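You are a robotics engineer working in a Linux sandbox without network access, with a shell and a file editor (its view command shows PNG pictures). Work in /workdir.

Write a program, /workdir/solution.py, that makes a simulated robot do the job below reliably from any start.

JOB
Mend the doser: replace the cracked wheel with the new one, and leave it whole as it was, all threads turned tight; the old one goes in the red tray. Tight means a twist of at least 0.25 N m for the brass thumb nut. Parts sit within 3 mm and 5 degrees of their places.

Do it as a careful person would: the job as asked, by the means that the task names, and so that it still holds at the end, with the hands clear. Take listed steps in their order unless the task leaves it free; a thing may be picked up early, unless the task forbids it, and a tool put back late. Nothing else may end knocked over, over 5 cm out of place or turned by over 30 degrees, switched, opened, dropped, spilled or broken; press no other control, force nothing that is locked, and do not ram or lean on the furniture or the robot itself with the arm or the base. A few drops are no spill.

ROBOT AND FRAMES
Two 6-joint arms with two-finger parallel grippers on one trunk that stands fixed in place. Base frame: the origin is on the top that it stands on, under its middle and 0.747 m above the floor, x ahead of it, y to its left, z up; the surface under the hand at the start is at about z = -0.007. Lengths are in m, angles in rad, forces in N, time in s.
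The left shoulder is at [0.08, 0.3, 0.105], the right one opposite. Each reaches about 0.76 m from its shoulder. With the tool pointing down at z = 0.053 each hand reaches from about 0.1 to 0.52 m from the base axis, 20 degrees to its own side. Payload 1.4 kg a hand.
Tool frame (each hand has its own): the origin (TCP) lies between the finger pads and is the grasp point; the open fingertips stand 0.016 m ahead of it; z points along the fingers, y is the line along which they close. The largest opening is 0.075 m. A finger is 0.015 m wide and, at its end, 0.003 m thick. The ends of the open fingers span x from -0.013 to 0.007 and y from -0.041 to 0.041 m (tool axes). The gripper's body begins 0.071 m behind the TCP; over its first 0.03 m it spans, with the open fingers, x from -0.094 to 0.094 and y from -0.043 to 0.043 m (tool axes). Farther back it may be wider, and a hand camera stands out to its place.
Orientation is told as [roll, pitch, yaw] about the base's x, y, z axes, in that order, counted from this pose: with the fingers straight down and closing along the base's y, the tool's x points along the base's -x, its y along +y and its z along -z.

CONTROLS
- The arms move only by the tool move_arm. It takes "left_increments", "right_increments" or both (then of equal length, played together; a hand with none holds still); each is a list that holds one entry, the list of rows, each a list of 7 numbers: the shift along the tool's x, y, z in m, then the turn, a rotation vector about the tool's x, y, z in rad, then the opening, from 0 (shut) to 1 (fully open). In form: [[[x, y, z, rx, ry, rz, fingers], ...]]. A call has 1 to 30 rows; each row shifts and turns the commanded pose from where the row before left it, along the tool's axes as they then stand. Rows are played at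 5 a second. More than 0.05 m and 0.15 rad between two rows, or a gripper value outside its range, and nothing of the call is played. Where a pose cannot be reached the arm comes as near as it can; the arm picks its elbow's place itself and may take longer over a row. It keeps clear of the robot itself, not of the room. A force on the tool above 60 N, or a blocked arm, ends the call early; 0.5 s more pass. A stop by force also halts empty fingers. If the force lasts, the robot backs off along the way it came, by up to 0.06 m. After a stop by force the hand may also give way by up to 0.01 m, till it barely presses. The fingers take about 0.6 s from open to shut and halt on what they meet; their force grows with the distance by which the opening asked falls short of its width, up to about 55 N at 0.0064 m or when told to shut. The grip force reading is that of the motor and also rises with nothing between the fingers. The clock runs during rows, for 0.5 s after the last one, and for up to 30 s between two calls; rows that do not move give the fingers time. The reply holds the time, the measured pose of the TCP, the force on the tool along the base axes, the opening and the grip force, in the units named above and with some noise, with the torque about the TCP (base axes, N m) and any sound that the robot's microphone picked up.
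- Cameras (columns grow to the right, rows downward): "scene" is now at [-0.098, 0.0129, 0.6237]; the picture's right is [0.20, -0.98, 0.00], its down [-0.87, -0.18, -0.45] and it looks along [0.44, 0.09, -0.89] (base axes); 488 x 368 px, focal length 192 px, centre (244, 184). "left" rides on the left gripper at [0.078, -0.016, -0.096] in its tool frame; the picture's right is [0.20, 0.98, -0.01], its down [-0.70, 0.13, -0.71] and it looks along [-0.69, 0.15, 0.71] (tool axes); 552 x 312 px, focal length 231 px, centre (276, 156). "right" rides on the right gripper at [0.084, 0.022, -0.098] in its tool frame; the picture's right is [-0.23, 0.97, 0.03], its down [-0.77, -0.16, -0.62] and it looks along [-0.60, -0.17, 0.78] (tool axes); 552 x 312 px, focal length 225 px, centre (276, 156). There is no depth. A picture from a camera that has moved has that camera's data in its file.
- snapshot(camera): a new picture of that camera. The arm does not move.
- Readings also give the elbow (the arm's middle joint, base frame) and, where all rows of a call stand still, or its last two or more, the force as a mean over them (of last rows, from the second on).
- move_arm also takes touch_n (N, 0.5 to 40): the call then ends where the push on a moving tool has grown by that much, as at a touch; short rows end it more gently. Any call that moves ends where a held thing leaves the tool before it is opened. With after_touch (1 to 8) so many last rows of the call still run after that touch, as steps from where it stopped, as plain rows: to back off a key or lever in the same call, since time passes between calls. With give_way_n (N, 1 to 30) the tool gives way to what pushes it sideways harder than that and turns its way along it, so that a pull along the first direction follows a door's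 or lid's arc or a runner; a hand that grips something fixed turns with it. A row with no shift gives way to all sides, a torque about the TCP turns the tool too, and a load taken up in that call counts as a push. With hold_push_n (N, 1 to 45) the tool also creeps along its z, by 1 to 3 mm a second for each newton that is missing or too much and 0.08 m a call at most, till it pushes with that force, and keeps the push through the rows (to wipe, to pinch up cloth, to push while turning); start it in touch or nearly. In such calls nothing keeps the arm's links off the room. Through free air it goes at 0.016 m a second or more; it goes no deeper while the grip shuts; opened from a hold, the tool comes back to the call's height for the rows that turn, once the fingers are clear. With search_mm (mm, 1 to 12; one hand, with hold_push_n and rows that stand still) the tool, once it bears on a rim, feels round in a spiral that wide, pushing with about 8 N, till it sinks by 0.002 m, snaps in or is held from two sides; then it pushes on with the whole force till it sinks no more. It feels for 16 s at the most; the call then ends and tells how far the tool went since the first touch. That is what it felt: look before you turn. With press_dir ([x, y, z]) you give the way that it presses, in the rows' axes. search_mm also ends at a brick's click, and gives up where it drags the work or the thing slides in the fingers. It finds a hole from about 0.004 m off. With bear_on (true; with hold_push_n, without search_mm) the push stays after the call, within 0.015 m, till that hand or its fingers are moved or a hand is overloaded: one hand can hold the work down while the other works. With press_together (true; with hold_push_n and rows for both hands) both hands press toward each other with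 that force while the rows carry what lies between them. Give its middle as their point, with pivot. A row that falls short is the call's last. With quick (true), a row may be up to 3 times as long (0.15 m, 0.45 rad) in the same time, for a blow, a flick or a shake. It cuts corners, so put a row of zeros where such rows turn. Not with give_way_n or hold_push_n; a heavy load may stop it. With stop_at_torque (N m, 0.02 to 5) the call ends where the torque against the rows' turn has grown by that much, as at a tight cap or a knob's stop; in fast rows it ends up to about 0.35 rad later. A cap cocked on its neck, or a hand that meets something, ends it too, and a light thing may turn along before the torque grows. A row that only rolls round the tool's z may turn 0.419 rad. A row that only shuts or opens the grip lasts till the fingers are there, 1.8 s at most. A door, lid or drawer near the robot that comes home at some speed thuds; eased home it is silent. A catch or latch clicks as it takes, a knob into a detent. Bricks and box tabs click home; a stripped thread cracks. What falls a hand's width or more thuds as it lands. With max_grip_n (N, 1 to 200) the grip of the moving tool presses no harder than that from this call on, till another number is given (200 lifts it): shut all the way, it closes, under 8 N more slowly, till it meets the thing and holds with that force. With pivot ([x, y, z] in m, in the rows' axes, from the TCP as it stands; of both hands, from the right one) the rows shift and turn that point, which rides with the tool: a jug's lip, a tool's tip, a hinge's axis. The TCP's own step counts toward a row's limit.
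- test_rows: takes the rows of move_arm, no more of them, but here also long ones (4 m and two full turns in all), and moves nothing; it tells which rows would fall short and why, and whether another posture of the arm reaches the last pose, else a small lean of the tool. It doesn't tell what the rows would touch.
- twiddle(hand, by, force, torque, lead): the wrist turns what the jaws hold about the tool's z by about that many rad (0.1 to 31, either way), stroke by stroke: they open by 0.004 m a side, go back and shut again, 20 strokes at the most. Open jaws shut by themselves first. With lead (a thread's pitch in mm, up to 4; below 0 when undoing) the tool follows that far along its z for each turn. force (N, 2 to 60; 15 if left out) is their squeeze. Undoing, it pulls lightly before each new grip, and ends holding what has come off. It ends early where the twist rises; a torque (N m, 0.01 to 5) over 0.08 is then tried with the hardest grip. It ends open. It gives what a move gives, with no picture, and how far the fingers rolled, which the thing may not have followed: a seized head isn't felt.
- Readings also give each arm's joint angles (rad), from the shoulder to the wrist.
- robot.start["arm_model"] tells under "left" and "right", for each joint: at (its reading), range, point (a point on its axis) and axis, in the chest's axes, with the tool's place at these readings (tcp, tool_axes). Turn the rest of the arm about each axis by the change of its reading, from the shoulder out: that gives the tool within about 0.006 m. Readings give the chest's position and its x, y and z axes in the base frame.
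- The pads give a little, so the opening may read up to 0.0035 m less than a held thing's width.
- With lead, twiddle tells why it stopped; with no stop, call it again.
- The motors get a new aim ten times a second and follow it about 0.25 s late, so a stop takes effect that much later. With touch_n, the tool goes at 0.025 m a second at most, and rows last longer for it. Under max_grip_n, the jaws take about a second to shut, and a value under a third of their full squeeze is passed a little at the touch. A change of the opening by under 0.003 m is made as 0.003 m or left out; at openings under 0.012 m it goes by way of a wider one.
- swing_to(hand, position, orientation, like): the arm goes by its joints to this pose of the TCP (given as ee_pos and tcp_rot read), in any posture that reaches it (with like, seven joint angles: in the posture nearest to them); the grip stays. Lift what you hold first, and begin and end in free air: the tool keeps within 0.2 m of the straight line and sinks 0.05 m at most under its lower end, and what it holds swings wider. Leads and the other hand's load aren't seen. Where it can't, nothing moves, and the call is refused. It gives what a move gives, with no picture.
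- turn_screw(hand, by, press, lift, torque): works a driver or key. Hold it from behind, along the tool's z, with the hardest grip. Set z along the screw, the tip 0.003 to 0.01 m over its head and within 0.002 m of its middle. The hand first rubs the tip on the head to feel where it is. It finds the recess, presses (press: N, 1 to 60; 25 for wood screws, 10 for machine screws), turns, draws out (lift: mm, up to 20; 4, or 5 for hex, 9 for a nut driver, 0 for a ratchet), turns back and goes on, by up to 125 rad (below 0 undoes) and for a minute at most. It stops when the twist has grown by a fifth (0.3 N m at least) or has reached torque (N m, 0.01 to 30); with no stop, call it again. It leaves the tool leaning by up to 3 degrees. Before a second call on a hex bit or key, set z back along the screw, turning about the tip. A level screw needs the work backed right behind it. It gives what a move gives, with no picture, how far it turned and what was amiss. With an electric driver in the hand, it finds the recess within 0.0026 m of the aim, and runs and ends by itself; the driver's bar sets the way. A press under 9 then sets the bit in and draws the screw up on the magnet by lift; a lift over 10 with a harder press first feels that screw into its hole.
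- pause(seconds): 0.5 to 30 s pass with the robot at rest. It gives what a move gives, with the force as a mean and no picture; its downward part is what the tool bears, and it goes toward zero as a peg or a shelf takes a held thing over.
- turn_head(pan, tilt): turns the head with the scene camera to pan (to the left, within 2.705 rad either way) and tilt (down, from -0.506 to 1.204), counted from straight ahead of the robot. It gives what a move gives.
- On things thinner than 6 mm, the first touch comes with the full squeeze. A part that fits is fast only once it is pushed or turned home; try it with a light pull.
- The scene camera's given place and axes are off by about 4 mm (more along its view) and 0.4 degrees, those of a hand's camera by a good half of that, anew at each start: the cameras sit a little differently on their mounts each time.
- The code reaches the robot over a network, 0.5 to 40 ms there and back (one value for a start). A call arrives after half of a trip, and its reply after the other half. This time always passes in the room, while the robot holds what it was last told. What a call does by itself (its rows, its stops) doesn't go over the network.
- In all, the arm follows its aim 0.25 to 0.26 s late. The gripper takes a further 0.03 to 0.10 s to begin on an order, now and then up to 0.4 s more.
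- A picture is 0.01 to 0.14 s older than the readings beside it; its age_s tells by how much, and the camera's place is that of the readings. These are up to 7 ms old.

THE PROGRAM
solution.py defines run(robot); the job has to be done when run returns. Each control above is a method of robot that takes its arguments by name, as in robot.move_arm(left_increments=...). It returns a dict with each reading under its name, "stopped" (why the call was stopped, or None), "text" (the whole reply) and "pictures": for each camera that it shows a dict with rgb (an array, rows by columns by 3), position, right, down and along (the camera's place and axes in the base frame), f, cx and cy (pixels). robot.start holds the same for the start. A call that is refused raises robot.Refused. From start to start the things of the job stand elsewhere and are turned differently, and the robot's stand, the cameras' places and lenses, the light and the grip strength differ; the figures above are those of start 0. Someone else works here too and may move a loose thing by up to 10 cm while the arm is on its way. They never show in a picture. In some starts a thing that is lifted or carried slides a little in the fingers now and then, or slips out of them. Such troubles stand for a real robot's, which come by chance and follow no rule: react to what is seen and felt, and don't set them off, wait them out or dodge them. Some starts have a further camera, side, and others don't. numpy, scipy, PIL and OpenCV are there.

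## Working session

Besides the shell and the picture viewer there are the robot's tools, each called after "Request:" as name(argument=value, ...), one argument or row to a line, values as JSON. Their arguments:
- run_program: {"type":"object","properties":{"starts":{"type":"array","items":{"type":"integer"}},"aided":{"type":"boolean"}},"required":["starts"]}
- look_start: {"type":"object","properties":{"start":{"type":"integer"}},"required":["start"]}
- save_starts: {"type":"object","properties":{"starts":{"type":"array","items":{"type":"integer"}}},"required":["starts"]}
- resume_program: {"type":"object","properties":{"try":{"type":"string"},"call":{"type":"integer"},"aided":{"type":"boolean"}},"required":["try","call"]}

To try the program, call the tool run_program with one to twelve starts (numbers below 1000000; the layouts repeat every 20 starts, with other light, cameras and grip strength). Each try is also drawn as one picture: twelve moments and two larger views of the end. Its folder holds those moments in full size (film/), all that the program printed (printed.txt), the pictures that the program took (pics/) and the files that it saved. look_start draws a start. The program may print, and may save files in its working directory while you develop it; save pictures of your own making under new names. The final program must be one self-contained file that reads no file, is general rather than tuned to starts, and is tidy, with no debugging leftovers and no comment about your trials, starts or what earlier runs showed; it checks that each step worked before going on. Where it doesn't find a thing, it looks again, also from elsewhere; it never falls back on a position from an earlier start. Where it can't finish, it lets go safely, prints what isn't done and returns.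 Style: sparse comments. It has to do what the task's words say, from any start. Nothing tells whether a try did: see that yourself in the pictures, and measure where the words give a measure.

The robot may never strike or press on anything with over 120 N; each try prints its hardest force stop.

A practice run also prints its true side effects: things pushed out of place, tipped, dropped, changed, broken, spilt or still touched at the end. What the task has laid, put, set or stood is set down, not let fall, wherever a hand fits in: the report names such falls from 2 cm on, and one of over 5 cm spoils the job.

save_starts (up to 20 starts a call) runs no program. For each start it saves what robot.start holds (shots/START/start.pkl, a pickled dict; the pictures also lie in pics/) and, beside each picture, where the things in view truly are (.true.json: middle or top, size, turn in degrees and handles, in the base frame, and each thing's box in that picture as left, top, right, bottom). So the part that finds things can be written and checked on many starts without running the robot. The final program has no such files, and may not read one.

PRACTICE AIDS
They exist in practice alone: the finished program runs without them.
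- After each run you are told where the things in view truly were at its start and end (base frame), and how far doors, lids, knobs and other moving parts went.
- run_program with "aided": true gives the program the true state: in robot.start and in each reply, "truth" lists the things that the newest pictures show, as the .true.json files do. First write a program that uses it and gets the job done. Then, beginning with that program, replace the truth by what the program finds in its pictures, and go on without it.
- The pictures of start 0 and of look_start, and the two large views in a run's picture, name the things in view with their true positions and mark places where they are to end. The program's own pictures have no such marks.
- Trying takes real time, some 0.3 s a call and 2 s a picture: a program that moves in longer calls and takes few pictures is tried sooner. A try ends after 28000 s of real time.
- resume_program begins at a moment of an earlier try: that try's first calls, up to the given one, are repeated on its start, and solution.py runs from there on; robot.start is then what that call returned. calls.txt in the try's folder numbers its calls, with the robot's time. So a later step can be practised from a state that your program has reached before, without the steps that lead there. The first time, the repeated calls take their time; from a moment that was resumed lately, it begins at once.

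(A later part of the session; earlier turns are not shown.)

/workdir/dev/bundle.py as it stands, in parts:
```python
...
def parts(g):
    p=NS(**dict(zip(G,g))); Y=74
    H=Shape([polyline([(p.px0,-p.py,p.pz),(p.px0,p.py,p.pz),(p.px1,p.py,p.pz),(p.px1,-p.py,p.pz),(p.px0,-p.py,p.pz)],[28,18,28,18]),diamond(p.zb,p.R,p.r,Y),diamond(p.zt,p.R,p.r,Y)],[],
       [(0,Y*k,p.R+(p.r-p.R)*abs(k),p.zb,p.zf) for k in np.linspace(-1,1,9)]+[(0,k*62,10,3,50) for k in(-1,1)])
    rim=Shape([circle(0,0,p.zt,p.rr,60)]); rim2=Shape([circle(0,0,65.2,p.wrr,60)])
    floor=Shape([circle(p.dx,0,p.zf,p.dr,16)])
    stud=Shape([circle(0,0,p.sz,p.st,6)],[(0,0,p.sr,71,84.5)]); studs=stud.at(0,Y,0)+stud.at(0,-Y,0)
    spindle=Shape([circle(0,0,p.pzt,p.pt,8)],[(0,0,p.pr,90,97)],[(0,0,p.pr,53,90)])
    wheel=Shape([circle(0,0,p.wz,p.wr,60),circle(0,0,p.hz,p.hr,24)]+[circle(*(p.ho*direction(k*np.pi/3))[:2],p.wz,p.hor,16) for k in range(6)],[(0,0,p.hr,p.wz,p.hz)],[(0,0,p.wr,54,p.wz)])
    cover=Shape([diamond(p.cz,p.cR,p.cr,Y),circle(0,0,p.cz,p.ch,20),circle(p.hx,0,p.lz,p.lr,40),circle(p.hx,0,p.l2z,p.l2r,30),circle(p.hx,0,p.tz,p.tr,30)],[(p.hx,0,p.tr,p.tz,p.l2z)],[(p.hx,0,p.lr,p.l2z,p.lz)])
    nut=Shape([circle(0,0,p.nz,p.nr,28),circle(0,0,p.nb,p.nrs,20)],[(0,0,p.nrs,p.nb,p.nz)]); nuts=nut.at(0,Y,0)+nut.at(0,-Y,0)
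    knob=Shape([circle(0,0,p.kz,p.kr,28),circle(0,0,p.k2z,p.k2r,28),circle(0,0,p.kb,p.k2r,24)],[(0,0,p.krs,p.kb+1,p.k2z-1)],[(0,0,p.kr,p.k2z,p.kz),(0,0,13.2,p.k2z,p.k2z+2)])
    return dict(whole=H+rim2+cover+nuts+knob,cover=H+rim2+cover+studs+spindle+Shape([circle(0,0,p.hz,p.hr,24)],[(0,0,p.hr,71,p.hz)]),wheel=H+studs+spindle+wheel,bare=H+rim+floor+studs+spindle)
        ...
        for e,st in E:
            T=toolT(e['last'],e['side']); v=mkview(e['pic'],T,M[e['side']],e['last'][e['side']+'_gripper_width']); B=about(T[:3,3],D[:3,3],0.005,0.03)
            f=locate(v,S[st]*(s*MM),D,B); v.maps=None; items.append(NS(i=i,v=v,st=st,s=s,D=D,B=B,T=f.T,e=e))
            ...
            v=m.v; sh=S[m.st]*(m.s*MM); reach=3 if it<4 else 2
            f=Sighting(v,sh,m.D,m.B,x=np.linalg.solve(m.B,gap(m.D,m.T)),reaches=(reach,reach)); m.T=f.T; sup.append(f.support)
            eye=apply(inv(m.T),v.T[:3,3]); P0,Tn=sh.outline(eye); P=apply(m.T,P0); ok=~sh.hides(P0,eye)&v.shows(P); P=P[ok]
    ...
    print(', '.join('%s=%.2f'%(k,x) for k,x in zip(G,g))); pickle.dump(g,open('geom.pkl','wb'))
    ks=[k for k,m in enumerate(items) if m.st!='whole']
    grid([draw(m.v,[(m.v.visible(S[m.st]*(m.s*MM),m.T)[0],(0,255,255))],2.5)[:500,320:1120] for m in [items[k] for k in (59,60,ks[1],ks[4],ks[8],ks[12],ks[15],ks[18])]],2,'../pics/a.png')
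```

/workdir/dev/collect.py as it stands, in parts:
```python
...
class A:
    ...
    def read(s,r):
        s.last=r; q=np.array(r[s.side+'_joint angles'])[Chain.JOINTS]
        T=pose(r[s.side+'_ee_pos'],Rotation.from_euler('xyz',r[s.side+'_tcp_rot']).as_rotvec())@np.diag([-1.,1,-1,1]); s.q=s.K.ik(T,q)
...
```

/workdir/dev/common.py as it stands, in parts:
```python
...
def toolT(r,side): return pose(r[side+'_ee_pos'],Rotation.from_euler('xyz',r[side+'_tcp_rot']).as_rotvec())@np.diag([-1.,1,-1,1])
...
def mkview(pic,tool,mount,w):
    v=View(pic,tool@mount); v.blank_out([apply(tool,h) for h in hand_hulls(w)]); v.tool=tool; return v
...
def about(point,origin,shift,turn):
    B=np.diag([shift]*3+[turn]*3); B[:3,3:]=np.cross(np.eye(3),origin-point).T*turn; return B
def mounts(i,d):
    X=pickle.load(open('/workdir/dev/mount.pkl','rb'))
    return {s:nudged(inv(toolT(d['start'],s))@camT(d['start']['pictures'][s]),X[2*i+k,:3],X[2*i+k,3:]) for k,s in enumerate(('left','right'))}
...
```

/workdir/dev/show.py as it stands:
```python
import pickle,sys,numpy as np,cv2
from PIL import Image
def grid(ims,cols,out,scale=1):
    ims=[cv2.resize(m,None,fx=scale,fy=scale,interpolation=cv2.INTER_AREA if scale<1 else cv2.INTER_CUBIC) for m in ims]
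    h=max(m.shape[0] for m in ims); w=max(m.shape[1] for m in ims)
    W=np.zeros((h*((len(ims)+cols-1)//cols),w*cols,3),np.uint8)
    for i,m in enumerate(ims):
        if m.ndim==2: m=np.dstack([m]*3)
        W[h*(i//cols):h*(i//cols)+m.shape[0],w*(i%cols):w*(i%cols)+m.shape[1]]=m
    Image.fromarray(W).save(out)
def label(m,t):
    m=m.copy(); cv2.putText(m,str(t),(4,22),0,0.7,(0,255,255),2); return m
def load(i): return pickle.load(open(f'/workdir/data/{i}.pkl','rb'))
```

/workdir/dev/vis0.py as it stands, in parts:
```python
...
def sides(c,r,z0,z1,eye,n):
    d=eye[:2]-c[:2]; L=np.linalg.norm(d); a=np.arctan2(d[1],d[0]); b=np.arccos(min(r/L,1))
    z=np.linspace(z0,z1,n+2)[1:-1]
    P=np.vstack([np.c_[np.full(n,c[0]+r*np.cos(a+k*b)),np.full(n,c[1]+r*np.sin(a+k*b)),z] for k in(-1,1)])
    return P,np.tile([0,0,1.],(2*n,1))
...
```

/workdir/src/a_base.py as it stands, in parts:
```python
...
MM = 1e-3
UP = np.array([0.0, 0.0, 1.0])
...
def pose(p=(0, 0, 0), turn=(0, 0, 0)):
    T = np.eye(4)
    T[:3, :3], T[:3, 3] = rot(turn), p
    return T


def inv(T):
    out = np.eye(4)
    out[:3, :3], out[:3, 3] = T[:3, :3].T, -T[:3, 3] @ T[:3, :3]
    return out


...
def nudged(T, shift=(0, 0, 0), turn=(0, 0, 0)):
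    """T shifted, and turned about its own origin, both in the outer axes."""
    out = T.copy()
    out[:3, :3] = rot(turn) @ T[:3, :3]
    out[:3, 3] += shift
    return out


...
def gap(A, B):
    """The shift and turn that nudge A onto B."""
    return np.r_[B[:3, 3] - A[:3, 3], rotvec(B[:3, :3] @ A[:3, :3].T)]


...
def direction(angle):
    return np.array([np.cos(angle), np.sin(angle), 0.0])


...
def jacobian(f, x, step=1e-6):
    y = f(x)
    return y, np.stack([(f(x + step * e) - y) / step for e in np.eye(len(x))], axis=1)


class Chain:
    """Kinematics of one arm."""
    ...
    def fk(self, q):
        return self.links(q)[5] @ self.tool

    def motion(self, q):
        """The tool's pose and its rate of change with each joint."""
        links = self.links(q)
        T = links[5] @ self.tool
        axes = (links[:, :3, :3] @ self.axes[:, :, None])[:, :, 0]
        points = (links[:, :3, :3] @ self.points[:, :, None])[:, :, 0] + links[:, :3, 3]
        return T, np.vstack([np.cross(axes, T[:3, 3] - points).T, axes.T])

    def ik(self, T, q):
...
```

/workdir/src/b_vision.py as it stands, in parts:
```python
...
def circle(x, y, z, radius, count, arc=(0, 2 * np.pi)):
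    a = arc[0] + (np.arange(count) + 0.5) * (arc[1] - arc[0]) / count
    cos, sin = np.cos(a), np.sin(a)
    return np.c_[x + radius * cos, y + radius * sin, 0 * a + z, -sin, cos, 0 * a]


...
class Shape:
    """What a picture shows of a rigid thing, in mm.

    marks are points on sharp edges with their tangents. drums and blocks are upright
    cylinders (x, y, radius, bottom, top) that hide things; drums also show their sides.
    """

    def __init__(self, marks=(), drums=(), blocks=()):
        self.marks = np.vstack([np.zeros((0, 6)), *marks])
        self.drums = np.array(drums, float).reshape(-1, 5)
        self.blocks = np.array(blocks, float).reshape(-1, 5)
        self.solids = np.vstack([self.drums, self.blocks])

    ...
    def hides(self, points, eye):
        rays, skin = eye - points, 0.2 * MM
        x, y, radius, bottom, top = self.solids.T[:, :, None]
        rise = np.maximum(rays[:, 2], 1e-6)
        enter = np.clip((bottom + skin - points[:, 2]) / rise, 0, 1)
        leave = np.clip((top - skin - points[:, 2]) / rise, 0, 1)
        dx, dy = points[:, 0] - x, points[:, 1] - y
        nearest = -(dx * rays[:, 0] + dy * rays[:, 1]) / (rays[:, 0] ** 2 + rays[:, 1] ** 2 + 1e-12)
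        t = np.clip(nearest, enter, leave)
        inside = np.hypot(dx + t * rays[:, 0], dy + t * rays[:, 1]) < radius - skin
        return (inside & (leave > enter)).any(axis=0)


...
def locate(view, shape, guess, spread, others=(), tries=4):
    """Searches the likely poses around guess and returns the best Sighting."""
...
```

View /workdir/pics/a.png

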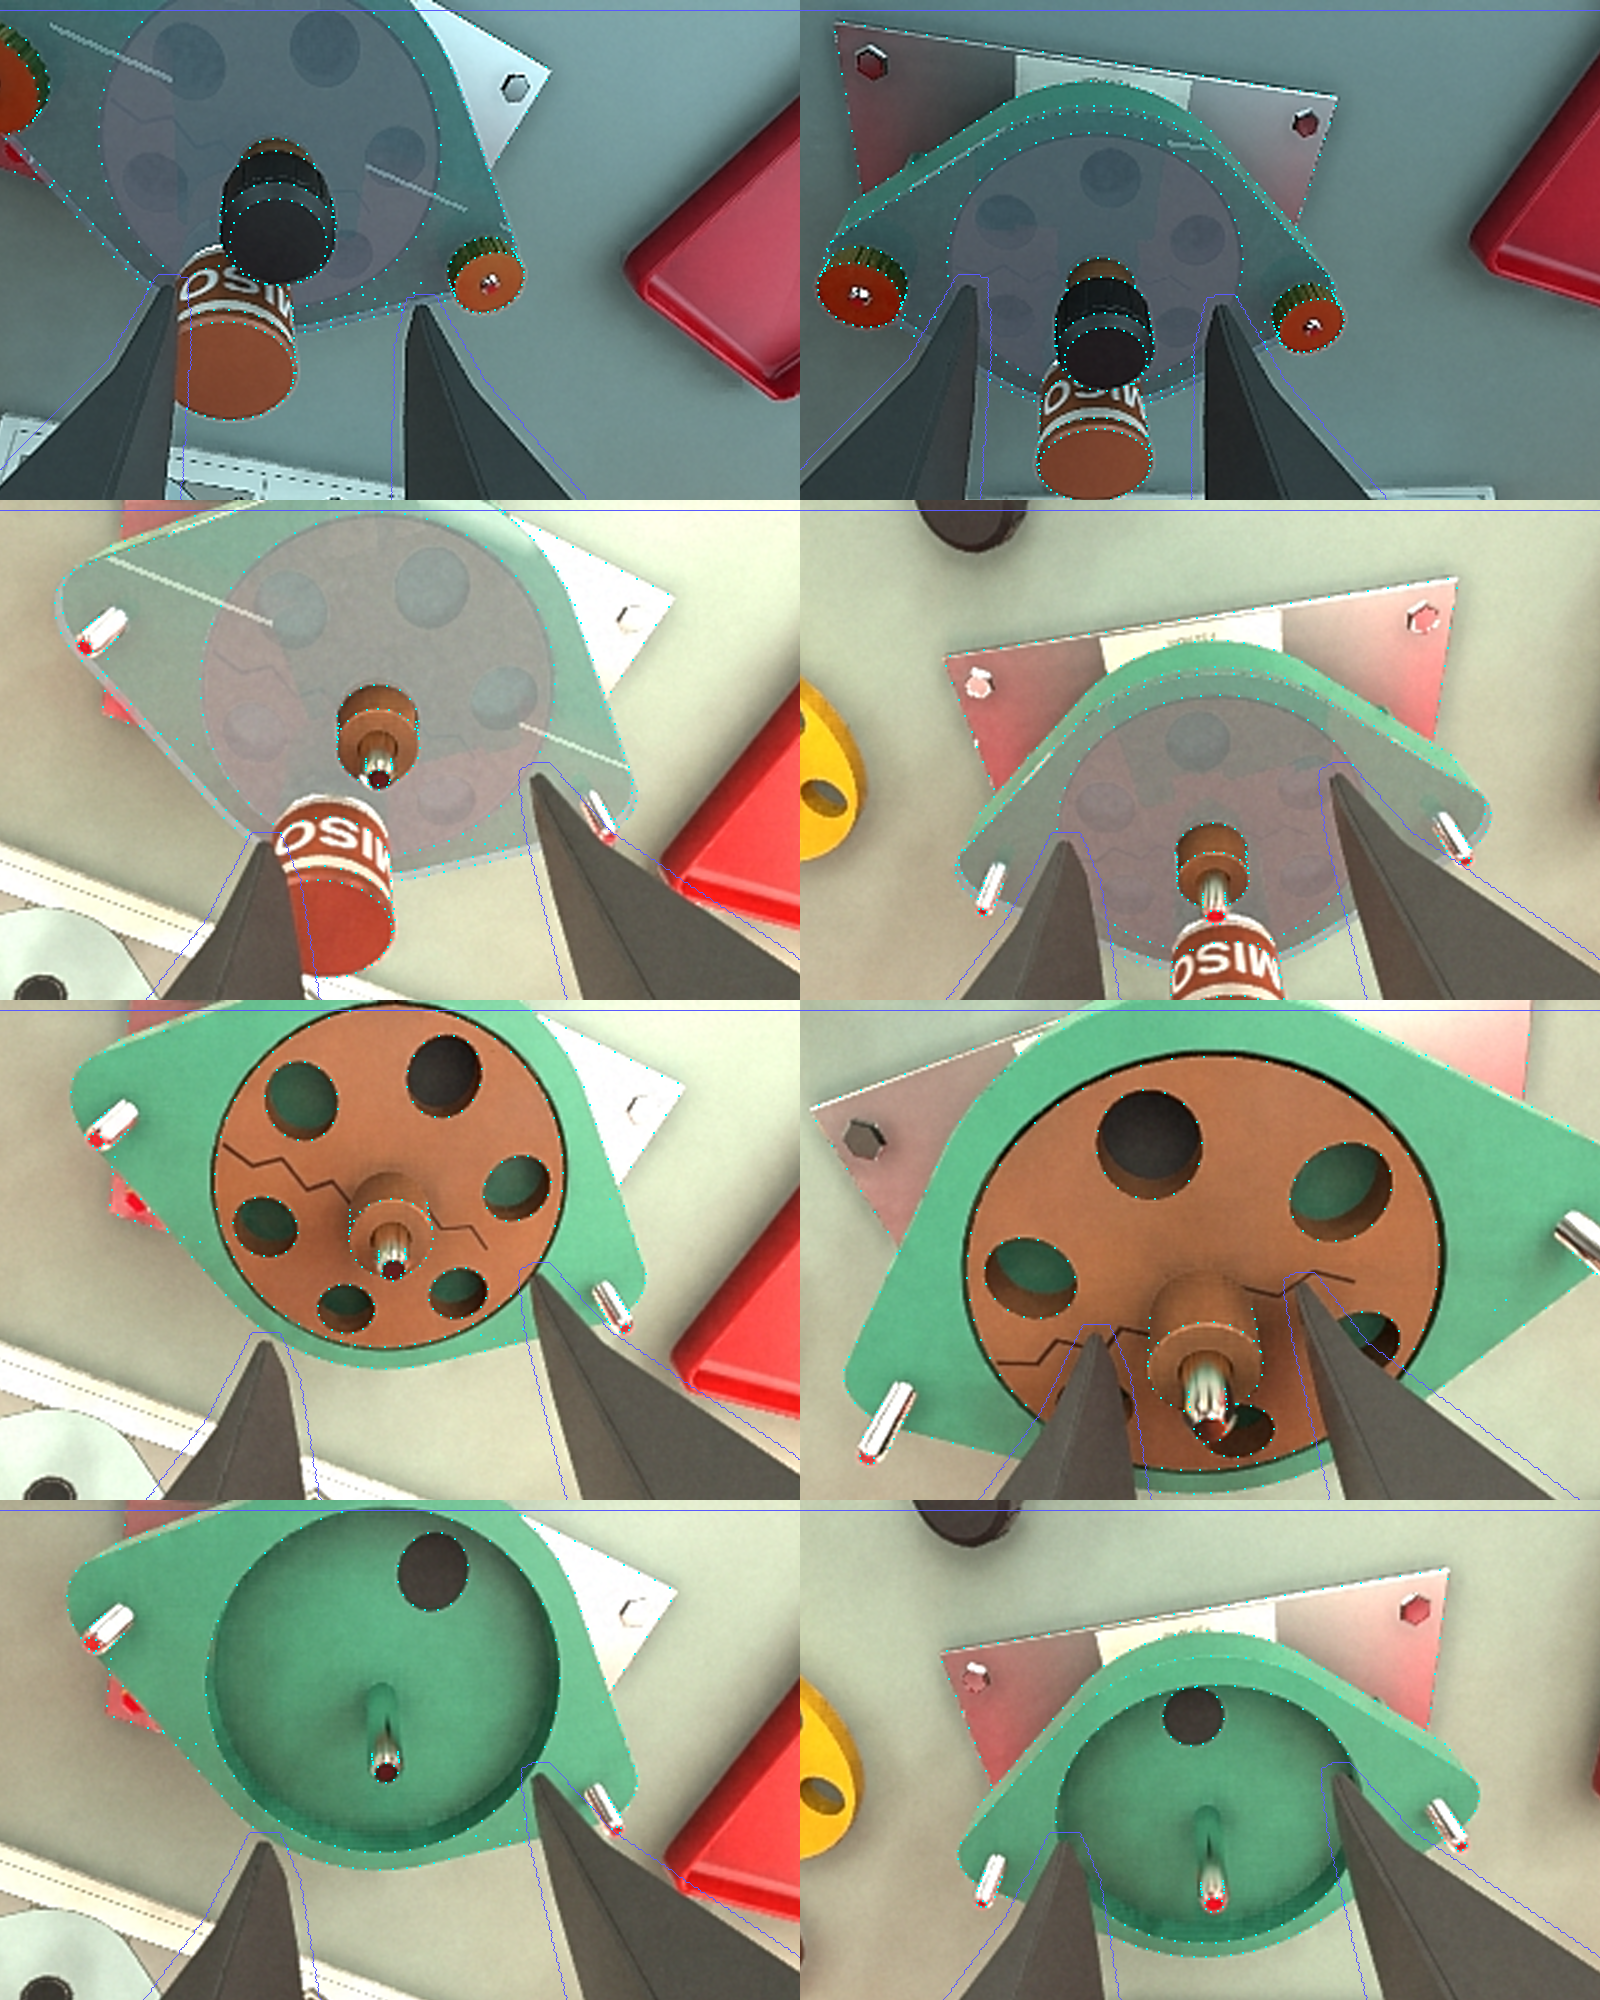

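```bash
cd /workdir && python3 - <<'E'
p='/workdir/src/b_vision.py'; s=open(p).read()
s=s.replace('''        return (inside & (leave > enter)).any(axis=0)''','''        within = (np.hypot(dx, dy) < radius - skin) & (enter == 0)
        within[:len(self.drums)] = False
        return (inside & ~within & (leave > enter)).any(axis=0)''')
s=s.replace("that hide things; drums also show their sides.","that hide things. Drums also show their sides;\n    blocks do not hide what lies within them.")
open(p,'w').write(s)
p='/workdir/dev/bundle.py'; s=open(p).read()
s=s.replace("p.zb,p.zf) for k","p.zb,p.zt) for k").replace("zb=50","zb=42.5").replace("pz=2.5","pz=4").replace("about(T[:3,3],D[:3,3],0.005,0.03)","about(T[:3,3],D[:3,3],0.008,0.045)").replace("tz=88","tz=90.5")
s=s.replace("    ks=[k for","    pickle.dump([dict(i=m.i,s=m.s,D=m.D,T=m.T,info=m.info,sup=m.sup,st=m.st,tool=m.v.tool,e={k:x for k,x in m.e.items() if k!='pic'}) for m in items],open('sight.pkl','wb'))\n    ks=[k for").replace("sup.append(f.support)","sup.append(f.support); m.info=f.information; m.sup=f.support")
open(p,'w').write(s)
E
cd dev; python3 bundle.py; cat > cal1.py <<'E'
from common import *
S=pickle.load(open('sight.pkl','rb'))
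for i in range(20):
    d=load(i); I=[m for m in S if m['i']==i and m['sup']>0.45]; side=I[0]['e']['side']; K=Chain(d['start'],side)
    print('==',i,side)
    for m in I:
        q=K.ik(m['tool'],np.array(m['e']['last'][side+'_joint angles'])[K.JOINTS])
        qt=K.ik(m['D']@inv(m['T'])@m['tool'],q)
        if i in(0,3,7,9,13,14): print(q,(qt-q)*1000,np.sign(m['e'].get('dq',0)),'%.2f'%m['sup'],np.sqrt(np.diag(np.linalg.inv(m['info'])))[3:]*1000)
E
python3 cal1.py
```

```text
0 0.4612456224858761 0.5828671929009185 0.4131158606746573
1 0.30080024898052216 0.6712768579488481 0.41987236090786134
2 0.28058697283267975 0.6819793344924289 0.43205528442946517
3 0.2831236869096756 0.6807081126556294 0.4425643168950644
4 0.26724015176296234 0.6993361483232583 0.4533630670302781
5 0.24919579923152924 0.7086509532919085 0.4460119674646453
6 0.23630676418542862 0.7172307731717533 0.4391058836919957
7 0.22878899425268173 0.7213895454535683 0.440179297390874
8 0.2238965630531311 0.7236801431761946 0.46348321540488524
9 0.22112293541431427 0.7251226581013441 0.49511827848948675
px0=-55.24, px1=64.82, py=92.27, pz=4.32, R=58.98, r=13.72, zb=42.62, zt=65.70, rr=51.07, zf=53.96, dx=-36.99, dr=9.57, wr=50.00, wz=64.91, hr=11.17, hz=84.52, ho=37.03, hor=9.50, br=4.80, cz=70.19, cR=58.91, cr=13.68, ch=11.80, hx=39.78, lr=18.39, lz=117.62, l2r=19.46, l2z=113.55, tr=18.79, tz=90.47, nr=11.73, nz=84.81, nb=75.64, nrs=11.84, kr=12.26, kz=109.77, k2r=14.75, k2z=105.95, kb=86.69, krs=15.15, sr=2.98, sz=88.03, st=1.58, pr=3.34, pzt=101.22, pt=2.79, wrr=51.22
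== 0 left
[0.59 0.24 1.43 1.47 1.57 1.45] [  3.01  22.62 -20.48  16.31  22.91 -32.54] [ 1.  1. -1.  1.  1.  1.] 0.69 [2.65 2.85 2.47]
[0.83 0.33 1.3  1.46 1.56 0.7 ] [  0.63  33.43 -34.62  30.01  35.6  -29.72] [ 1.  1. -1. -1. -1. -1.] 0.71 [2.02 2.45 1.67]
[0.52 0.39 1.23 1.48 1.57 0.26] [  6.64  27.31 -35.61  29.84  25.58 -26.59] [-1.  1. -1.  1.  1. -1.] 0.72 [2.41 3.19 2.72]
[0.74 0.37 1.26 1.47 1.57 0.  ] [  8.12  33.21 -34.93  28.78  32.92 -28.01] [ 1. -1.  1. -1. -1. -1.] 0.80 [2.34 2.4  1.54]
[ 0.78  0.25  1.42  1.48  1.57 -0.27] [  5.38  27.73 -25.97  18.53  32.16 -27.25] [ 1. -1.  1.  1.  1. -1.] 0.80 [2.2  2.21 1.92]
[ 0.65  0.36  1.27  1.46  1.58 -0.71] [ 11.45  27.19 -31.9   25.91  29.8  -25.64] [-1.  1. -1. -1.  1. -1.] 0.70 [2.26 2.13 1.52]
[ 1.05  0.27  1.39  1.43  1.57 -1.08] [  9.65  29.82 -21.12  19.79  40.07 -26.82] [ 1. -1.  1. -1. -1. -1.] 0.68 [3.15 3.16 2.86]
[ 0.88  0.25  1.42  1.48  1.57 -1.46] [  7.42  28.25 -21.08  17.16  34.55 -26.88] [-1. -1.  1.  1. -1. -1.] 0.71 [2.58 2.58 2.54]
== 1 right
== 2 left
== 3 left
[ 0.17 -0.51  2.08  1.48  1.55  1.31] [-23.11  82.06 -19.99  38.07  19.92 -26.19] [ 1. -1.  1.  1.  1. -1.] 0.58 [2.89 2.9  2.88]
[ 0.64 -0.19  1.87  1.45  1.58  0.66] [-52.92  69.66 -40.8   67.5   30.23 -59.47] [ 1.  1. -1. -1.  1. -1.] 0.67 [2.09 2.5  1.69]
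[ 0.01 -0.32  1.96  1.5   1.57  0.23] [ 10.56  88.75 -43.49  50.82  25.04  -1.4 ] [-1. -1.  1.  1. -1. -1.] 0.70 [2.02 2.59 1.87]
[ 0.48 -0.26  1.92  1.48  1.56  0.01] [-40.26  79.09 -42.09  62.55  29.83 -47.53] [ 1.  1. -1. -1. -1. -1.] 0.66 [2.1  2.61 1.76]
[ 0.57 -0.51  2.06  1.5   1.58 -0.21] [-73.53  72.8  -17.44  45.46  22.38 -85.43] [ 1. -1.  1.  1.  1. -1.] 0.66 [2.47 3.12 2.55]
[ 0.27 -0.38  2.    1.48  1.58 -0.61] [-15.3   82.78 -34.74  51.57  24.74 -28.36] [-1.  1. -1. -1. -1. -1.] 0.67 [2.25 2.79 1.86]
[ 0.98 -0.25  1.92  1.46  1.56 -1.  ] [-78.58  39.8   -7.81  62.88  25.98 -89.06] [ 1.  1. -1. -1. -1. -1.] 0.54 [3.48 3.54 2.49]
[ 0.79 -0.51  2.08  1.48  1.61 -1.29] [ -91.33   53.93   -7.21   50.01   20.65 -100.09] [-1. -1.  1.  1.  1. -1.] 0.64 [2.68 2.53 1.66]
== 4 left
== 5 right
== 6 left
== 7 left
[0.35 0.05 1.66 1.44 1.58 1.45] [  1.77  19.08 -14.63  17.29  17.77 -18.53] [ 1.  1. -1.  1.  1.  1.] 0.73 [2.18 2.48 2.65]
[0.61 0.12 1.57 1.46 1.57 0.69] [ -1.77  21.39 -17.66  19.78  26.97 -17.71] [ 1.  1. -1.  1. -1. -1.] 0.75 [1.98 2.39 1.75]
[0.27 0.25 1.4  1.43 1.58 0.26] [  7.29  21.15 -23.33  25.28  17.22 -15.17] [-1.  1. -1. -1.  1. -1.] 0.73 [2.65 2.86 2.45]
[ 0.49  0.21  1.46  1.48  1.56 -0.01] [  3.35  22.99 -20.13  18.45  22.69 -15.87] [ 1. -1.  1.  1. -1. -1.] 0.78 [2.03 2.4  1.61]
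[ 0.54  0.05  1.64  1.45  1.58 -0.26] [  1.91  21.53 -15.74  18.07  20.19 -14.92] [ 1. -1.  1. -1.  1. -1.] 0.80 [2.12 2.1  1.85]
[ 0.4   0.26  1.39  1.49  1.57 -0.71] [ 10.13  18.65 -19.77  17.91  20.04 -12.37] [-1.  1. -1.  1. -1. -1.] 0.72 [2.29 2.01 1.47]
[ 0.85  0.06  1.62  1.46  1.57 -1.06] [ -1.06  17.94  -8.2   14.82  18.97 -21.48] [ 1. -1.  1. -1.  1. -1.] 0.72 [2.92 2.54 2.42]
[ 0.65  0.05  1.65  1.45  1.57 -1.45] [  8.66  14.62  -6.7   13.62  20.41 -14.49] [-1. -1.  1. -1. -1. -1.] 0.73 [2.5  2.34 2.3 ]
== 8 left
== 9 right
[0.61 0.28 1.36 1.48 1.57 1.47] [-20.24  62.68 -65.12  85.33  28.51 -20.01] [ 1.  1. -1.  1.  1.  1.] 0.69 [2.49 2.5  2.67]
[0.49 0.27 1.38 1.48 1.57 0.71] [-12.59  74.85 -83.08  88.75  34.38  -8.4 ] [-1. -1.  1.  1. -1. -1.] 0.70 [2.16 2.67 2.35]
[0.84 0.5  1.05 1.44 1.57 0.27] [-20.35  68.36 -91.02 109.82  32.96 -17.94] [ 1.  1. -1. -1.  1. -1.] 0.73 [2.06 2.53 1.75]
[0.74 0.37 1.23 1.44 1.57 0.  ] [-19.17  62.84 -71.11  92.04  36.98 -18.79] [-1. -1.  1. -1. -1. -1.] 0.75 [2.2  2.22 1.81]
[ 0.78  0.29  1.35  1.49  1.57 -0.26] [-26.27  57.32 -58.84  77.41  37.75 -20.42] [ 1. -1.  1.  1.  1. -1.] 0.74 [2.25 2.13 1.87]
[ 0.95  0.49  1.06  1.47  1.58 -0.72] [-24.49  53.54 -63.35  92.7   34.7  -21.58] [ 1.  1. -1. -1.  1. -1.] 0.68 [2.87 2.85 2.43]
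[ 0.72  0.22  1.44  1.49  1.57 -1.07] [-18.26  55.13 -51.57  74.95  39.58 -13.87] [-1. -1.  1.  1. -1. -1.] 0.72 [2.22 2.21 1.62]
[ 0.88  0.29  1.36  1.49  1.58 -1.47] [-30.7   41.58 -38.94  71.12  30.49 -20.93] [ 1.  1. -1.  1.  1. -1.] 0.68 [2.41 1.89 2.46]
== 10 right
== 11 right
== 12 left
== 13 left
[0.33 0.09 1.61 1.46 1.57 1.44] [ 23.83 -83.77  77.32 -86.95  -5.71 -39.56] [ 1.  1. -1.  1.  1.  1.] 0.70 [1.97 2.37 1.98]
[0.59 0.16 1.53 1.46 1.58 0.7 ] [ 38.3  -74.41  72.03 -92.92   1.31 -19.08] [ 1.  1. -1. -1.  1. -1.] 0.73 [1.97 2.41 1.81]
[0.26 0.31 1.33 1.46 1.57 0.26] [ 28.37 -59.61  67.12 -80.35  17.13 -18.37] [-1.  1. -1.  1. -1. -1.] 0.50 [3.43 3.4  2.91]
[ 0.49  0.26  1.4   1.49  1.57 -0.  ] [  33.94  -82.52   87.52 -104.59   -3.15  -22.97] [ 1. -1.  1.  1.  1. -1.] 0.75 [1.92 2.25 1.42]
[ 0.52  0.09  1.59  1.45  1.56 -0.26] [ 40.69 -77.54  69.04 -91.38   0.2  -14.83] [ 1. -1.  1. -1. -1. -1.] 0.74 [2.02 2.13 1.72]
[ 0.39  0.28  1.37  1.44  1.58 -0.71] [  31.74  -91.71  101.86 -110.64   -4.56  -29.24] [-1.  1. -1. -1.  1. -1.] 0.69 [2.29 2.02 1.4 ]
[ 0.82  0.1   1.59  1.45  1.57 -1.07] [ 63.86 -59.28  52.45 -88.63   0.27   5.2 ] [ 1. -1.  1.  1. -1. -1.] 0.72 [3.25 3.43 2.9 ]
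[ 0.62  0.09  1.6   1.45  1.58 -1.45] [ 54.   -77.32  69.89 -91.48  -7.33  -8.15] [-1. -1.  1.  1.  1. -1.] 0.66 [2.65 2.46 2.49]
== 14 left
[0.45 0.09 1.56 1.49 1.58 1.45] [-14.94 -27.02  31.44 -31.12 -53.38  -3.85] [ 1.  1. -1.  1.  1.  1.] 0.66 [2.25 2.29 2.31]
[0.71 0.15 1.5  1.45 1.56 0.7 ] [ -7.57 -23.53  31.53 -30.81 -46.52   7.64] [ 1.  1. -1. -1. -1. -1.] 0.69 [2.08 2.64 1.94]
[0.37 0.29 1.33 1.48 1.57 0.26] [-16.72 -28.23  36.17 -36.1  -51.44  -1.34] [-1.  1. -1.  1.  1. -1.] 0.71 [2.66 3.03 2.39]
[ 0.6   0.22  1.42  1.46  1.56 -0.01] [ -8.07 -25.31  33.62 -33.5  -46.8    5.58] [ 1. -1.  1. -1. -1. -1.] 0.75 [1.94 2.36 1.51]
[ 0.65  0.1   1.56  1.49  1.57 -0.26] [ -6.8  -28.04  32.45 -35.52 -51.51   7.64] [ 1. -1.  1.  1.  1. -1.] 0.73 [2.08 2.2  1.79]
[ 0.51  0.24  1.39  1.47  1.58 -0.71] [ -4.04 -29.01  36.49 -33.76 -49.99   6.46] [-1.  1. -1. -1.  1. -1.] 0.67 [2.67 2.34 1.68]
[ 0.94  0.13  1.52  1.5   1.56 -1.07] [  8.08 -24.69  34.9  -36.73 -44.68  19.82] [ 1. -1.  1.  1. -1. -1.] 0.68 [2.96 2.83 2.42]
[ 0.75  0.09  1.55  1.49  1.58 -1.45] [  4.33 -31.7   37.69 -35.92 -50.48  14.17] [-1. -1.  1. -1.  1. -1.] 0.68 [2.73 2.53 2.74]
== 15 left
== 16 left
== 17 right
== 18 right
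== 19 right
```

```bash
cd /workdir/dev; cat > cal1.py <<'E'
from common import *
np.set_printoptions(precision=1)
S=pickle.load(open('sight.pkl','rb'))
for i in (0,3,9,13,14,11):
    d=load(i); I=[m for m in S if m['i']==i and m['sup']>0.45]; side=I[0]['e']['side']; K=Chain(d['start'],side)
    print('==',i,side)
    for m in I:
        q=K.ik(m['tool'],np.array(m['e']['last'][side+'_joint angles'])[K.JOINTS])
        g=gap(m['tool'],m['D']@inv(m['T'])@m['tool'])*1000
        print(q,g[:3],g[3:],np.sign(m['e'].get('dq',0)))
E
python3 cal1.py
```

```text
== 0 left
[0.6 0.2 1.4 1.5 1.6 1.5] [ 1.6  2.6 -2.8] [ 29.3   3.  -35.8] [ 1.  1. -1.  1.  1.  1.]
[0.8 0.3 1.3 1.5 1.6 0.7] [ 5.3  4.2 -3. ] [ 46.1  -7.4 -29.1] [ 1.  1. -1. -1. -1. -1.]
[0.5 0.4 1.2 1.5 1.6 0.3] [ 2.2  2.4 -0.2] [ 33.9   5.8 -32.3] [-1.  1. -1.  1.  1. -1.]
[0.7 0.4 1.3 1.5 1.6 0. ] [ 3.9  1.9 -1.8] [ 43.4  -2.9 -35.1] [ 1. -1.  1. -1. -1. -1.]
[ 0.8  0.2  1.4  1.5  1.6 -0.3] [ 5.4  1.6 -0.9] [ 37.1  -7.5 -33.2] [ 1. -1.  1.  1.  1. -1.]
[ 0.7  0.4  1.3  1.5  1.6 -0.7] [3.1 0.  0.1] [ 37.7  -1.6 -35.8] [-1.  1. -1. -1.  1. -1.]
[ 1.   0.3  1.4  1.4  1.6 -1.1] [ 4.7 -0.1 -2.3] [ 45.5 -21.3 -35. ] [ 1. -1.  1. -1. -1. -1.]
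[ 0.9  0.2  1.4  1.5  1.6 -1.5] [ 4.6 -0.3 -1.9] [ 40.7 -10.6 -34.9] [-1. -1.  1.  1. -1. -1.]
== 3 left
[ 0.2 -0.5  2.1  1.5  1.5  1.3] [-0.3  7.1 -6.4] [36.6 95.2 -2. ] [ 1. -1.  1.  1.  1. -1.]
[ 0.6 -0.2  1.9  1.5  1.6  0.7] [ 6.1 16.3 -0.6] [78.9 63.8 -7.8] [ 1.  1. -1. -1.  1. -1.]
[ 0.  -0.3  2.   1.5  1.6  0.2] [ 1.3  2.7 -0.1] [ 26.4  95.7 -13. ] [-1. -1.  1.  1. -1. -1.]
[ 0.5 -0.3  1.9  1.5  1.6  0. ] [ 4.1 12.9  0.9] [69.3 77.  -8.7] [ 1.  1. -1. -1. -1. -1.]
[ 0.6 -0.5  2.1  1.5  1.6 -0.2] [ 4.4 15.5 -1.1] [ 74.8  75.  -10.9] [ 1. -1.  1.  1.  1. -1.]
[ 0.3 -0.4  2.   1.5  1.6 -0.6] [ 1.   7.3 -0.3] [ 49.7  90.3 -13.2] [-1.  1. -1. -1. -1. -1.]
[ 1.  -0.2  1.9  1.5  1.6 -1. ] [10.  20.9 -1.7] [ 90.4  37.7 -11.5] [ 1.  1. -1. -1. -1. -1.]
[ 0.8 -0.5  2.1  1.5  1.6 -1.3] [ 5.7 18.5 -3.6] [86.6 58.3 -7.8] [-1. -1.  1.  1.  1. -1.]
== 9 right
[0.6 0.3 1.4 1.5 1.6 1.5] [  3.  -12.1  -4.6] [-70.1  52.9   0.7] [ 1.  1. -1.  1.  1.  1.]
[0.5 0.3 1.4 1.5 1.6 0.7] [ 4.  -9.1 -1.4] [-67.7  55.4  -2.8] [-1. -1.  1.  1. -1. -1.]
[0.8 0.5 1.1 1.4 1.6 0.3] [  5.4 -14.8  -2.6] [-87.9  33.6  -6.2] [ 1.  1. -1. -1.  1. -1.]
[0.7 0.4 1.2 1.4 1.6 0. ] [  4.9 -13.7  -1.8] [-84.4  37.3  -2.5] [-1. -1.  1. -1. -1. -1.]
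[ 0.8  0.3  1.3  1.5  1.6 -0.3] [  7.6 -13.6  -0.1] [-79.7  29.   -4.8] [ 1. -1.  1.  1.  1. -1.]
[ 0.9  0.5  1.1  1.5  1.6 -0.7] [  7.5 -16.3  -2.2] [-88.7  20.4  -5.5] [ 1.  1. -1. -1.  1. -1.]
[ 0.7  0.2  1.4  1.5  1.6 -1.1] [  4.5 -12.4  -0.3] [-80.7  34.6  -2.5] [-1. -1.  1.  1. -1. -1.]
[ 0.9  0.3  1.4  1.5  1.6 -1.5] [  6.8 -15.8  -1.6] [-75.8  25.6  -8.7] [ 1.  1. -1.  1.  1. -1.]
== 13 left
[0.3 0.1 1.6 1.5 1.6 1.4] [-5.  -6.1  2.8] [-35.7 -86.6 -63.5] [ 1.  1. -1.  1.  1.  1.]
[0.6 0.2 1.5 1.5 1.6 0.7] [-4.  -9.1  0.7] [-52.5 -79.5 -57.3] [ 1.  1. -1. -1.  1. -1.]
[0.3 0.3 1.3 1.5 1.6 0.3] [ 0.8 -5.8  0.5] [ -2.3 -75.  -45.5] [-1.  1. -1.  1. -1. -1.]
[ 0.5  0.3  1.4  1.5  1.6 -0. ] [-1.9 -9.8  0.2] [-49.8 -86.3 -57. ] [ 1. -1.  1.  1.  1. -1.]
[ 0.5  0.1  1.6  1.4  1.6 -0.3] [ -1.5 -10.4   0.3] [-50.8 -86.2 -55.5] [ 1. -1.  1. -1. -1. -1.]
[ 0.4  0.3  1.4  1.4  1.6 -0.7] [ -1.2 -10.3   2. ] [-41.4 -91.4 -61.3] [-1.  1. -1. -1.  1. -1.]
[ 0.8  0.1  1.6  1.4  1.6 -1.1] [ -7.3 -18.9   1.9] [-72.  -62.7 -58.6] [ 1. -1.  1.  1. -1. -1.]
[ 0.6  0.1  1.6  1.4  1.6 -1.5] [ -5.6 -17.    3.2] [-65.5 -74.4 -62.4] [-1. -1.  1.  1.  1. -1.]
== 14 left
[0.5 0.1 1.6 1.5 1.6 1.5] [-2.  -4.1  1.9] [-59.7  -1.1  10.6] [ 1.  1. -1.  1.  1.  1.]
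[0.7 0.1 1.5 1.5 1.6 0.7] [-3.7 -4.4 -0. ] [-50.3  13.3  12.5] [ 1.  1. -1. -1. -1. -1.]
[0.4 0.3 1.3 1.5 1.6 0.3] [-1.  -3.1  0. ] [-57.9  -8.3  12.3] [-1.  1. -1.  1.  1. -1.]
[ 0.6  0.2  1.4  1.5  1.6 -0. ] [-3.2 -4.6 -1.2] [-53.    5.7  10.8] [ 1. -1.  1. -1. -1. -1.]
[ 0.6  0.1  1.6  1.5  1.6 -0.3] [-4.2 -5.8 -2.1] [-59.8   6.2  13.9] [ 1. -1.  1.  1.  1. -1.]
[ 0.5  0.2  1.4  1.5  1.6 -0.7] [-4.4 -5.9 -1.9] [-56.7   1.4   7.2] [-1.  1. -1. -1.  1. -1.]
[ 0.9  0.1  1.5  1.5  1.6 -1.1] [-8.3 -5.8 -3.8] [-47.2  21.3  11.3] [ 1. -1.  1.  1. -1. -1.]
[ 0.8  0.1  1.6  1.5  1.6 -1.4] [-7.6 -6.2 -3. ] [-57.3  13.1   9. ] [-1. -1.  1. -1.  1. -1.]
== 11 right
[0.6 0.3 1.4 1.5 1.6 1.5] [-1.4  2.3 -0.9] [ -3.8 -29.2  11.7] [ 1.  1. -1.  1.  1.  1.]
[0.5 0.2 1.4 1.4 1.6 0.7] [ 0.1  2.1 -1.3] [ -9.6 -34.   10.5] [-1. -1.  1. -1. -1. -1.]
[0.8 0.5 1.1 1.4 1.6 0.3] [-1.3  4.5 -1.2] [ -1.4 -30.    5.9] [ 1.  1. -1.  1.  1. -1.]
[ 0.7  0.4  1.2  1.5  1.6 -0. ] [-1.3  4.8 -1.4] [ -2.6 -34.2  10.1] [-1. -1.  1.  1. -1. -1.]
[ 0.8  0.2  1.4  1.4  1.6 -0.3] [-0.6  3.9 -1.4] [  1.8 -32.6   5.9] [ 1. -1.  1. -1.  1. -1.]
[ 0.9  0.4  1.1  1.4  1.6 -0.7] [-2.8  4.2 -0.3] [  1.8 -32.6   2.4] [ 1.  1. -1. -1.  1. -1.]
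[ 0.7  0.2  1.4  1.5  1.6 -1.1] [-1.4  5.2 -0.1] [  0.3 -33.3  12.4] [-1. -1.  1.  1. -1. -1.]
[ 0.9  0.3  1.4  1.4  1.6 -1.5] [-2.8  4.8 -0.1] [  4.4 -25.9   9.5] [ 1.  1. -1. -1.  1. -1.]
[ 0.8  0.4  1.3  1.5  1.5 -1.1] [-2.2  6.2 -1.1] [  8.3 -34.2  11.8] 0
[ 0.7  0.5  1.2  1.5  1.5 -0. ] [-0.7  5.  -1.5] [  1.9 -35.4  12.7] 0
[0.6 0.3 1.4 1.5 1.5 1.4] [-1.   2.1 -1.5] [ -5.1 -31.7  17.5] 0
[0.6 0.3 1.4 1.5 1.5 1.8] [-1.2  2.  -0.9] [-11.2 -30.   11.2] 0
[0.7 0.3 1.4 1.5 1.5 0.5] [ 1.   2.9 -2.4] [ -4.5 -36.6   6. ] 0
[0.6 0.5 1.3 1.4 1.6 1.1] [-0.1  2.3 -1.6] [ -8.5 -31.1  12.9] 0
[0.6 0.5 1.2 1.4 1.6 1.1] [-0.3  2.3 -1.5] [ -9.7 -32.5  13. ] 0
[ 0.8  0.4  1.3  1.5  1.5 -1.1] [-0.5  4.2 -0.8] [  8.  -31.1   4.5] 0
[ 0.7  0.5  1.1  1.5  1.5 -0. ] [-0.9  4.4 -1.7] [ -0.5 -35.5  13.4] 0
[0.6 0.3 1.4 1.5 1.5 1.4] [-0.5  2.2 -1.8] [ -6.2 -29.   13.6] 0
[0.6 0.4 1.3 1.5 1.5 1.8] [-0.9  2.  -0.5] [ -6.5 -26.9  12.7] 0
[0.7 0.3 1.4 1.5 1.5 0.5] [ 0.6  2.7 -2.5] [ -3.8 -36.4   5.4] 0
[0.6 0.4 1.5 1.3 1.5 0.6] [ 1.   2.1 -1.7] [ -5.5 -32.1   9.8] 0
[0.7 0.4 1.5 1.3 1.5 0.6] [ 1.3  2.3 -1.6] [ -6.4 -29.4   4.7] 0
[ 0.8  0.4  1.3  1.5  1.5 -1.1] [-0.9  4.3 -0.7] [  3.3 -31.6   2.4] 0
[ 0.7  0.5  1.1  1.5  1.5 -0. ] [-0.5  4.5 -1.7] [ -0.7 -36.2  13.2] 0
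[0.6 0.3 1.4 1.5 1.5 1.4] [-0.4  2.1 -1.7] [ -7.4 -27.    7.8] 0
[0.6 0.3 1.3 1.5 1.5 1.8] [-1.3  1.4 -0.7] [ -6.3 -31.2  11.9] 0
[0.7 0.3 1.4 1.5 1.5 0.5] [ 0.6  2.9 -2.5] [ -5.9 -36.2   5.8] 0
```

```bash
cd /workdir/dev; cat > cal2.py <<'E'
from common import *
np.set_printoptions(precision=1)
S=pickle.load(open('sight.pkl','rb'))
W=Shape([circle(0,0,11,50,60),circle(0,0,0,50,60),circle(0,0,30.6,11.1,24),circle(0,0,30.6,4.7,12)]+[circle(*(37*direction(k*np.pi/3))[:2],11,9.5,16) for k in range(6)],[(0,0,11.1,11,30.6)],[(0,0,50,0,11)])
data=[]
for i in range(20):
    d=load(i); I=[m for m in S if m['i']==i and m['sup']>0.52 and m['st']=='whole']; side=I[0]['e']['side']; K=Chain(d['start'],side); M=mounts(i,d)
    t=d['things']['new wheel']; D=pose([*t['centre'][:2],I[0]['D'][2,3]],UP*np.radians(t['yaw']+90)); s=I[0]['s']
    for e in d['log']:
        if e['tag']=='wheel':
            T=toolT(e['last'],side); v=mkview(e['pic'],T,M[side],e['last'][side+'_gripper_width']); B=about(T[:3,3],D[:3,3],0.012,0.045); B=np.c_[B,[0,0,0,0,0,0.3]]
            f=locate(v,W*(s*MM),D,B,tries=8)
            if f.support>0.55: I.append(dict(D=D,T=f.T,tool=T,e=e,info=f.information,st='wheel'))
            else: print('miss',i,f.support)
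    for m in I: m['q']=K.ik(m['tool'],np.array(m['e']['last'][side+'_joint angles'])[K.JOINTS])
    data.append((K,M[side],I,d['start']['arm_model'][side]))
pickle.dump(data,open('cal.pkl','wb'))
E
python3 cal2.py; cat > cal3.py <<'E'
from common import *
np.set_printoptions(precision=1)
data=pickle.load(open('cal.pkl','rb'))
SIG=dict(off=[50]*6,base=[20]*3,brot=[20]*3,tool=[20]*3,trot=[20]*3,gain=[30]*6,back=[5]*6,grav=[50]*3,quad=[30]*6)
def fit(K,M,I,use,v=False):
    names=['doser','wheel','scale','mount']+use; sg=dict(SIG,doser=[.5,.5,.5,6],wheel=[.7,.7,.5,500],scale=[3],mount=[.5,.5,.5,3,3,3])
    sig=np.concatenate([sg[n] for n in names])*1e-3; cut=np.cumsum([len(sg[n]) for n in names])[:-1]
    def errs(x):
        p={k:np.zeros(len(a)) for k,a in SIG.items()}; p.update(zip(names,np.split(x*sig,cut))); out=[]
        for m in I:
            q=m['q']; J=K.motion(q)[1]; dq=q-K.at
            qq=q+p['off']+p['gain']*dq+p['quad']*dq**2+p['back']*np.sign(m['e']['dq'])+np.r_[0,p['grav']*J[2,1:4],0,0]
            T=pose(p['base'],p['brot'])@K.fk(qq)@pose(p['tool'],p['trot']); C=T@nudged(M,p['mount'][:3],p['mount'][3:])
            z=inv(m['tool']@M)@m['T']; z[:3,3]*=1+p['scale']; o=p['doser' if m['st']=='whole' else 'wheel']
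            out.append(gap(C@z,nudged(m['D'],o[:3],UP*o[3])))
        return out,p
    Ls=[np.linalg.cholesky(np.linalg.inv(np.linalg.inv(m['info']+np.eye(6))*2+np.diag([.0002]*3+[.001]*3)**2)).T for m in I]
    f=lambda x: np.r_[np.concatenate([L@e for L,e in zip(Ls,errs(x)[0])]),x]
    x=np.zeros(len(sig))
    for _ in range(3): r,J=jacobian(f,x,1e-4); x=x-np.linalg.lstsq(J,r,rcond=None)[0]
    E,p=errs(x); r=f(x)
    tip=np.array([e[:3]+np.cross(e[3:],UP*(0.085 if m['st']=='whole' else 0.02)) for e,m in zip(E,I)])
    if v: print(*[(n,p[n]*1000) for n in use],'%.2f'%(np.sqrt((tip**2).mean())*1000))
    return r@r,r@r+np.linalg.slogdet(J.T@J)[1],np.sqrt((tip**2).mean())*1000
if __name__=='__main__':
  for use in (['off'],['off','base'],['off','tool'],['off','gain'],['off','base','tool'],['off','base','back'],['off','base','grav'],['off','base','gain'],['off','base','back','grav','gain'],list(SIG)):
    print(use,np.mean([fit(K,M,I,use) for K,M,I,_ in data[::2]],0).round(2).tolist())
E
time python3 cal3.py
```

```text
miss 3 0.3164758839955566
['off'] [380.11, 469.97, 0.56]
['off', 'base'] [221.19, 329.43, 0.49]
['off', 'tool'] [370.42, 479.4, 0.55]
['off', 'gain'] [251.16, 365.22, 0.49]
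['off', 'base', 'tool'] [176.22, 301.71, 0.43]
['off', 'base', 'back'] [133.34, 272.22, 0.35]
['off', 'base', 'grav'] [198.37, 312.11, 0.49]
['off', 'base', 'gain'] [169.74, 298.78, 0.46]
['off', 'base', 'back', 'grav', 'gain'] [104.25, 265.9, 0.37]
['off', 'base', 'brot', 'tool', 'trot', 'gain', 'back', 'grav', 'quad'] [43.56, 249.25, 0.25]
real	0m17.920s
user	0m17.987s
sys	0m0.054s
```

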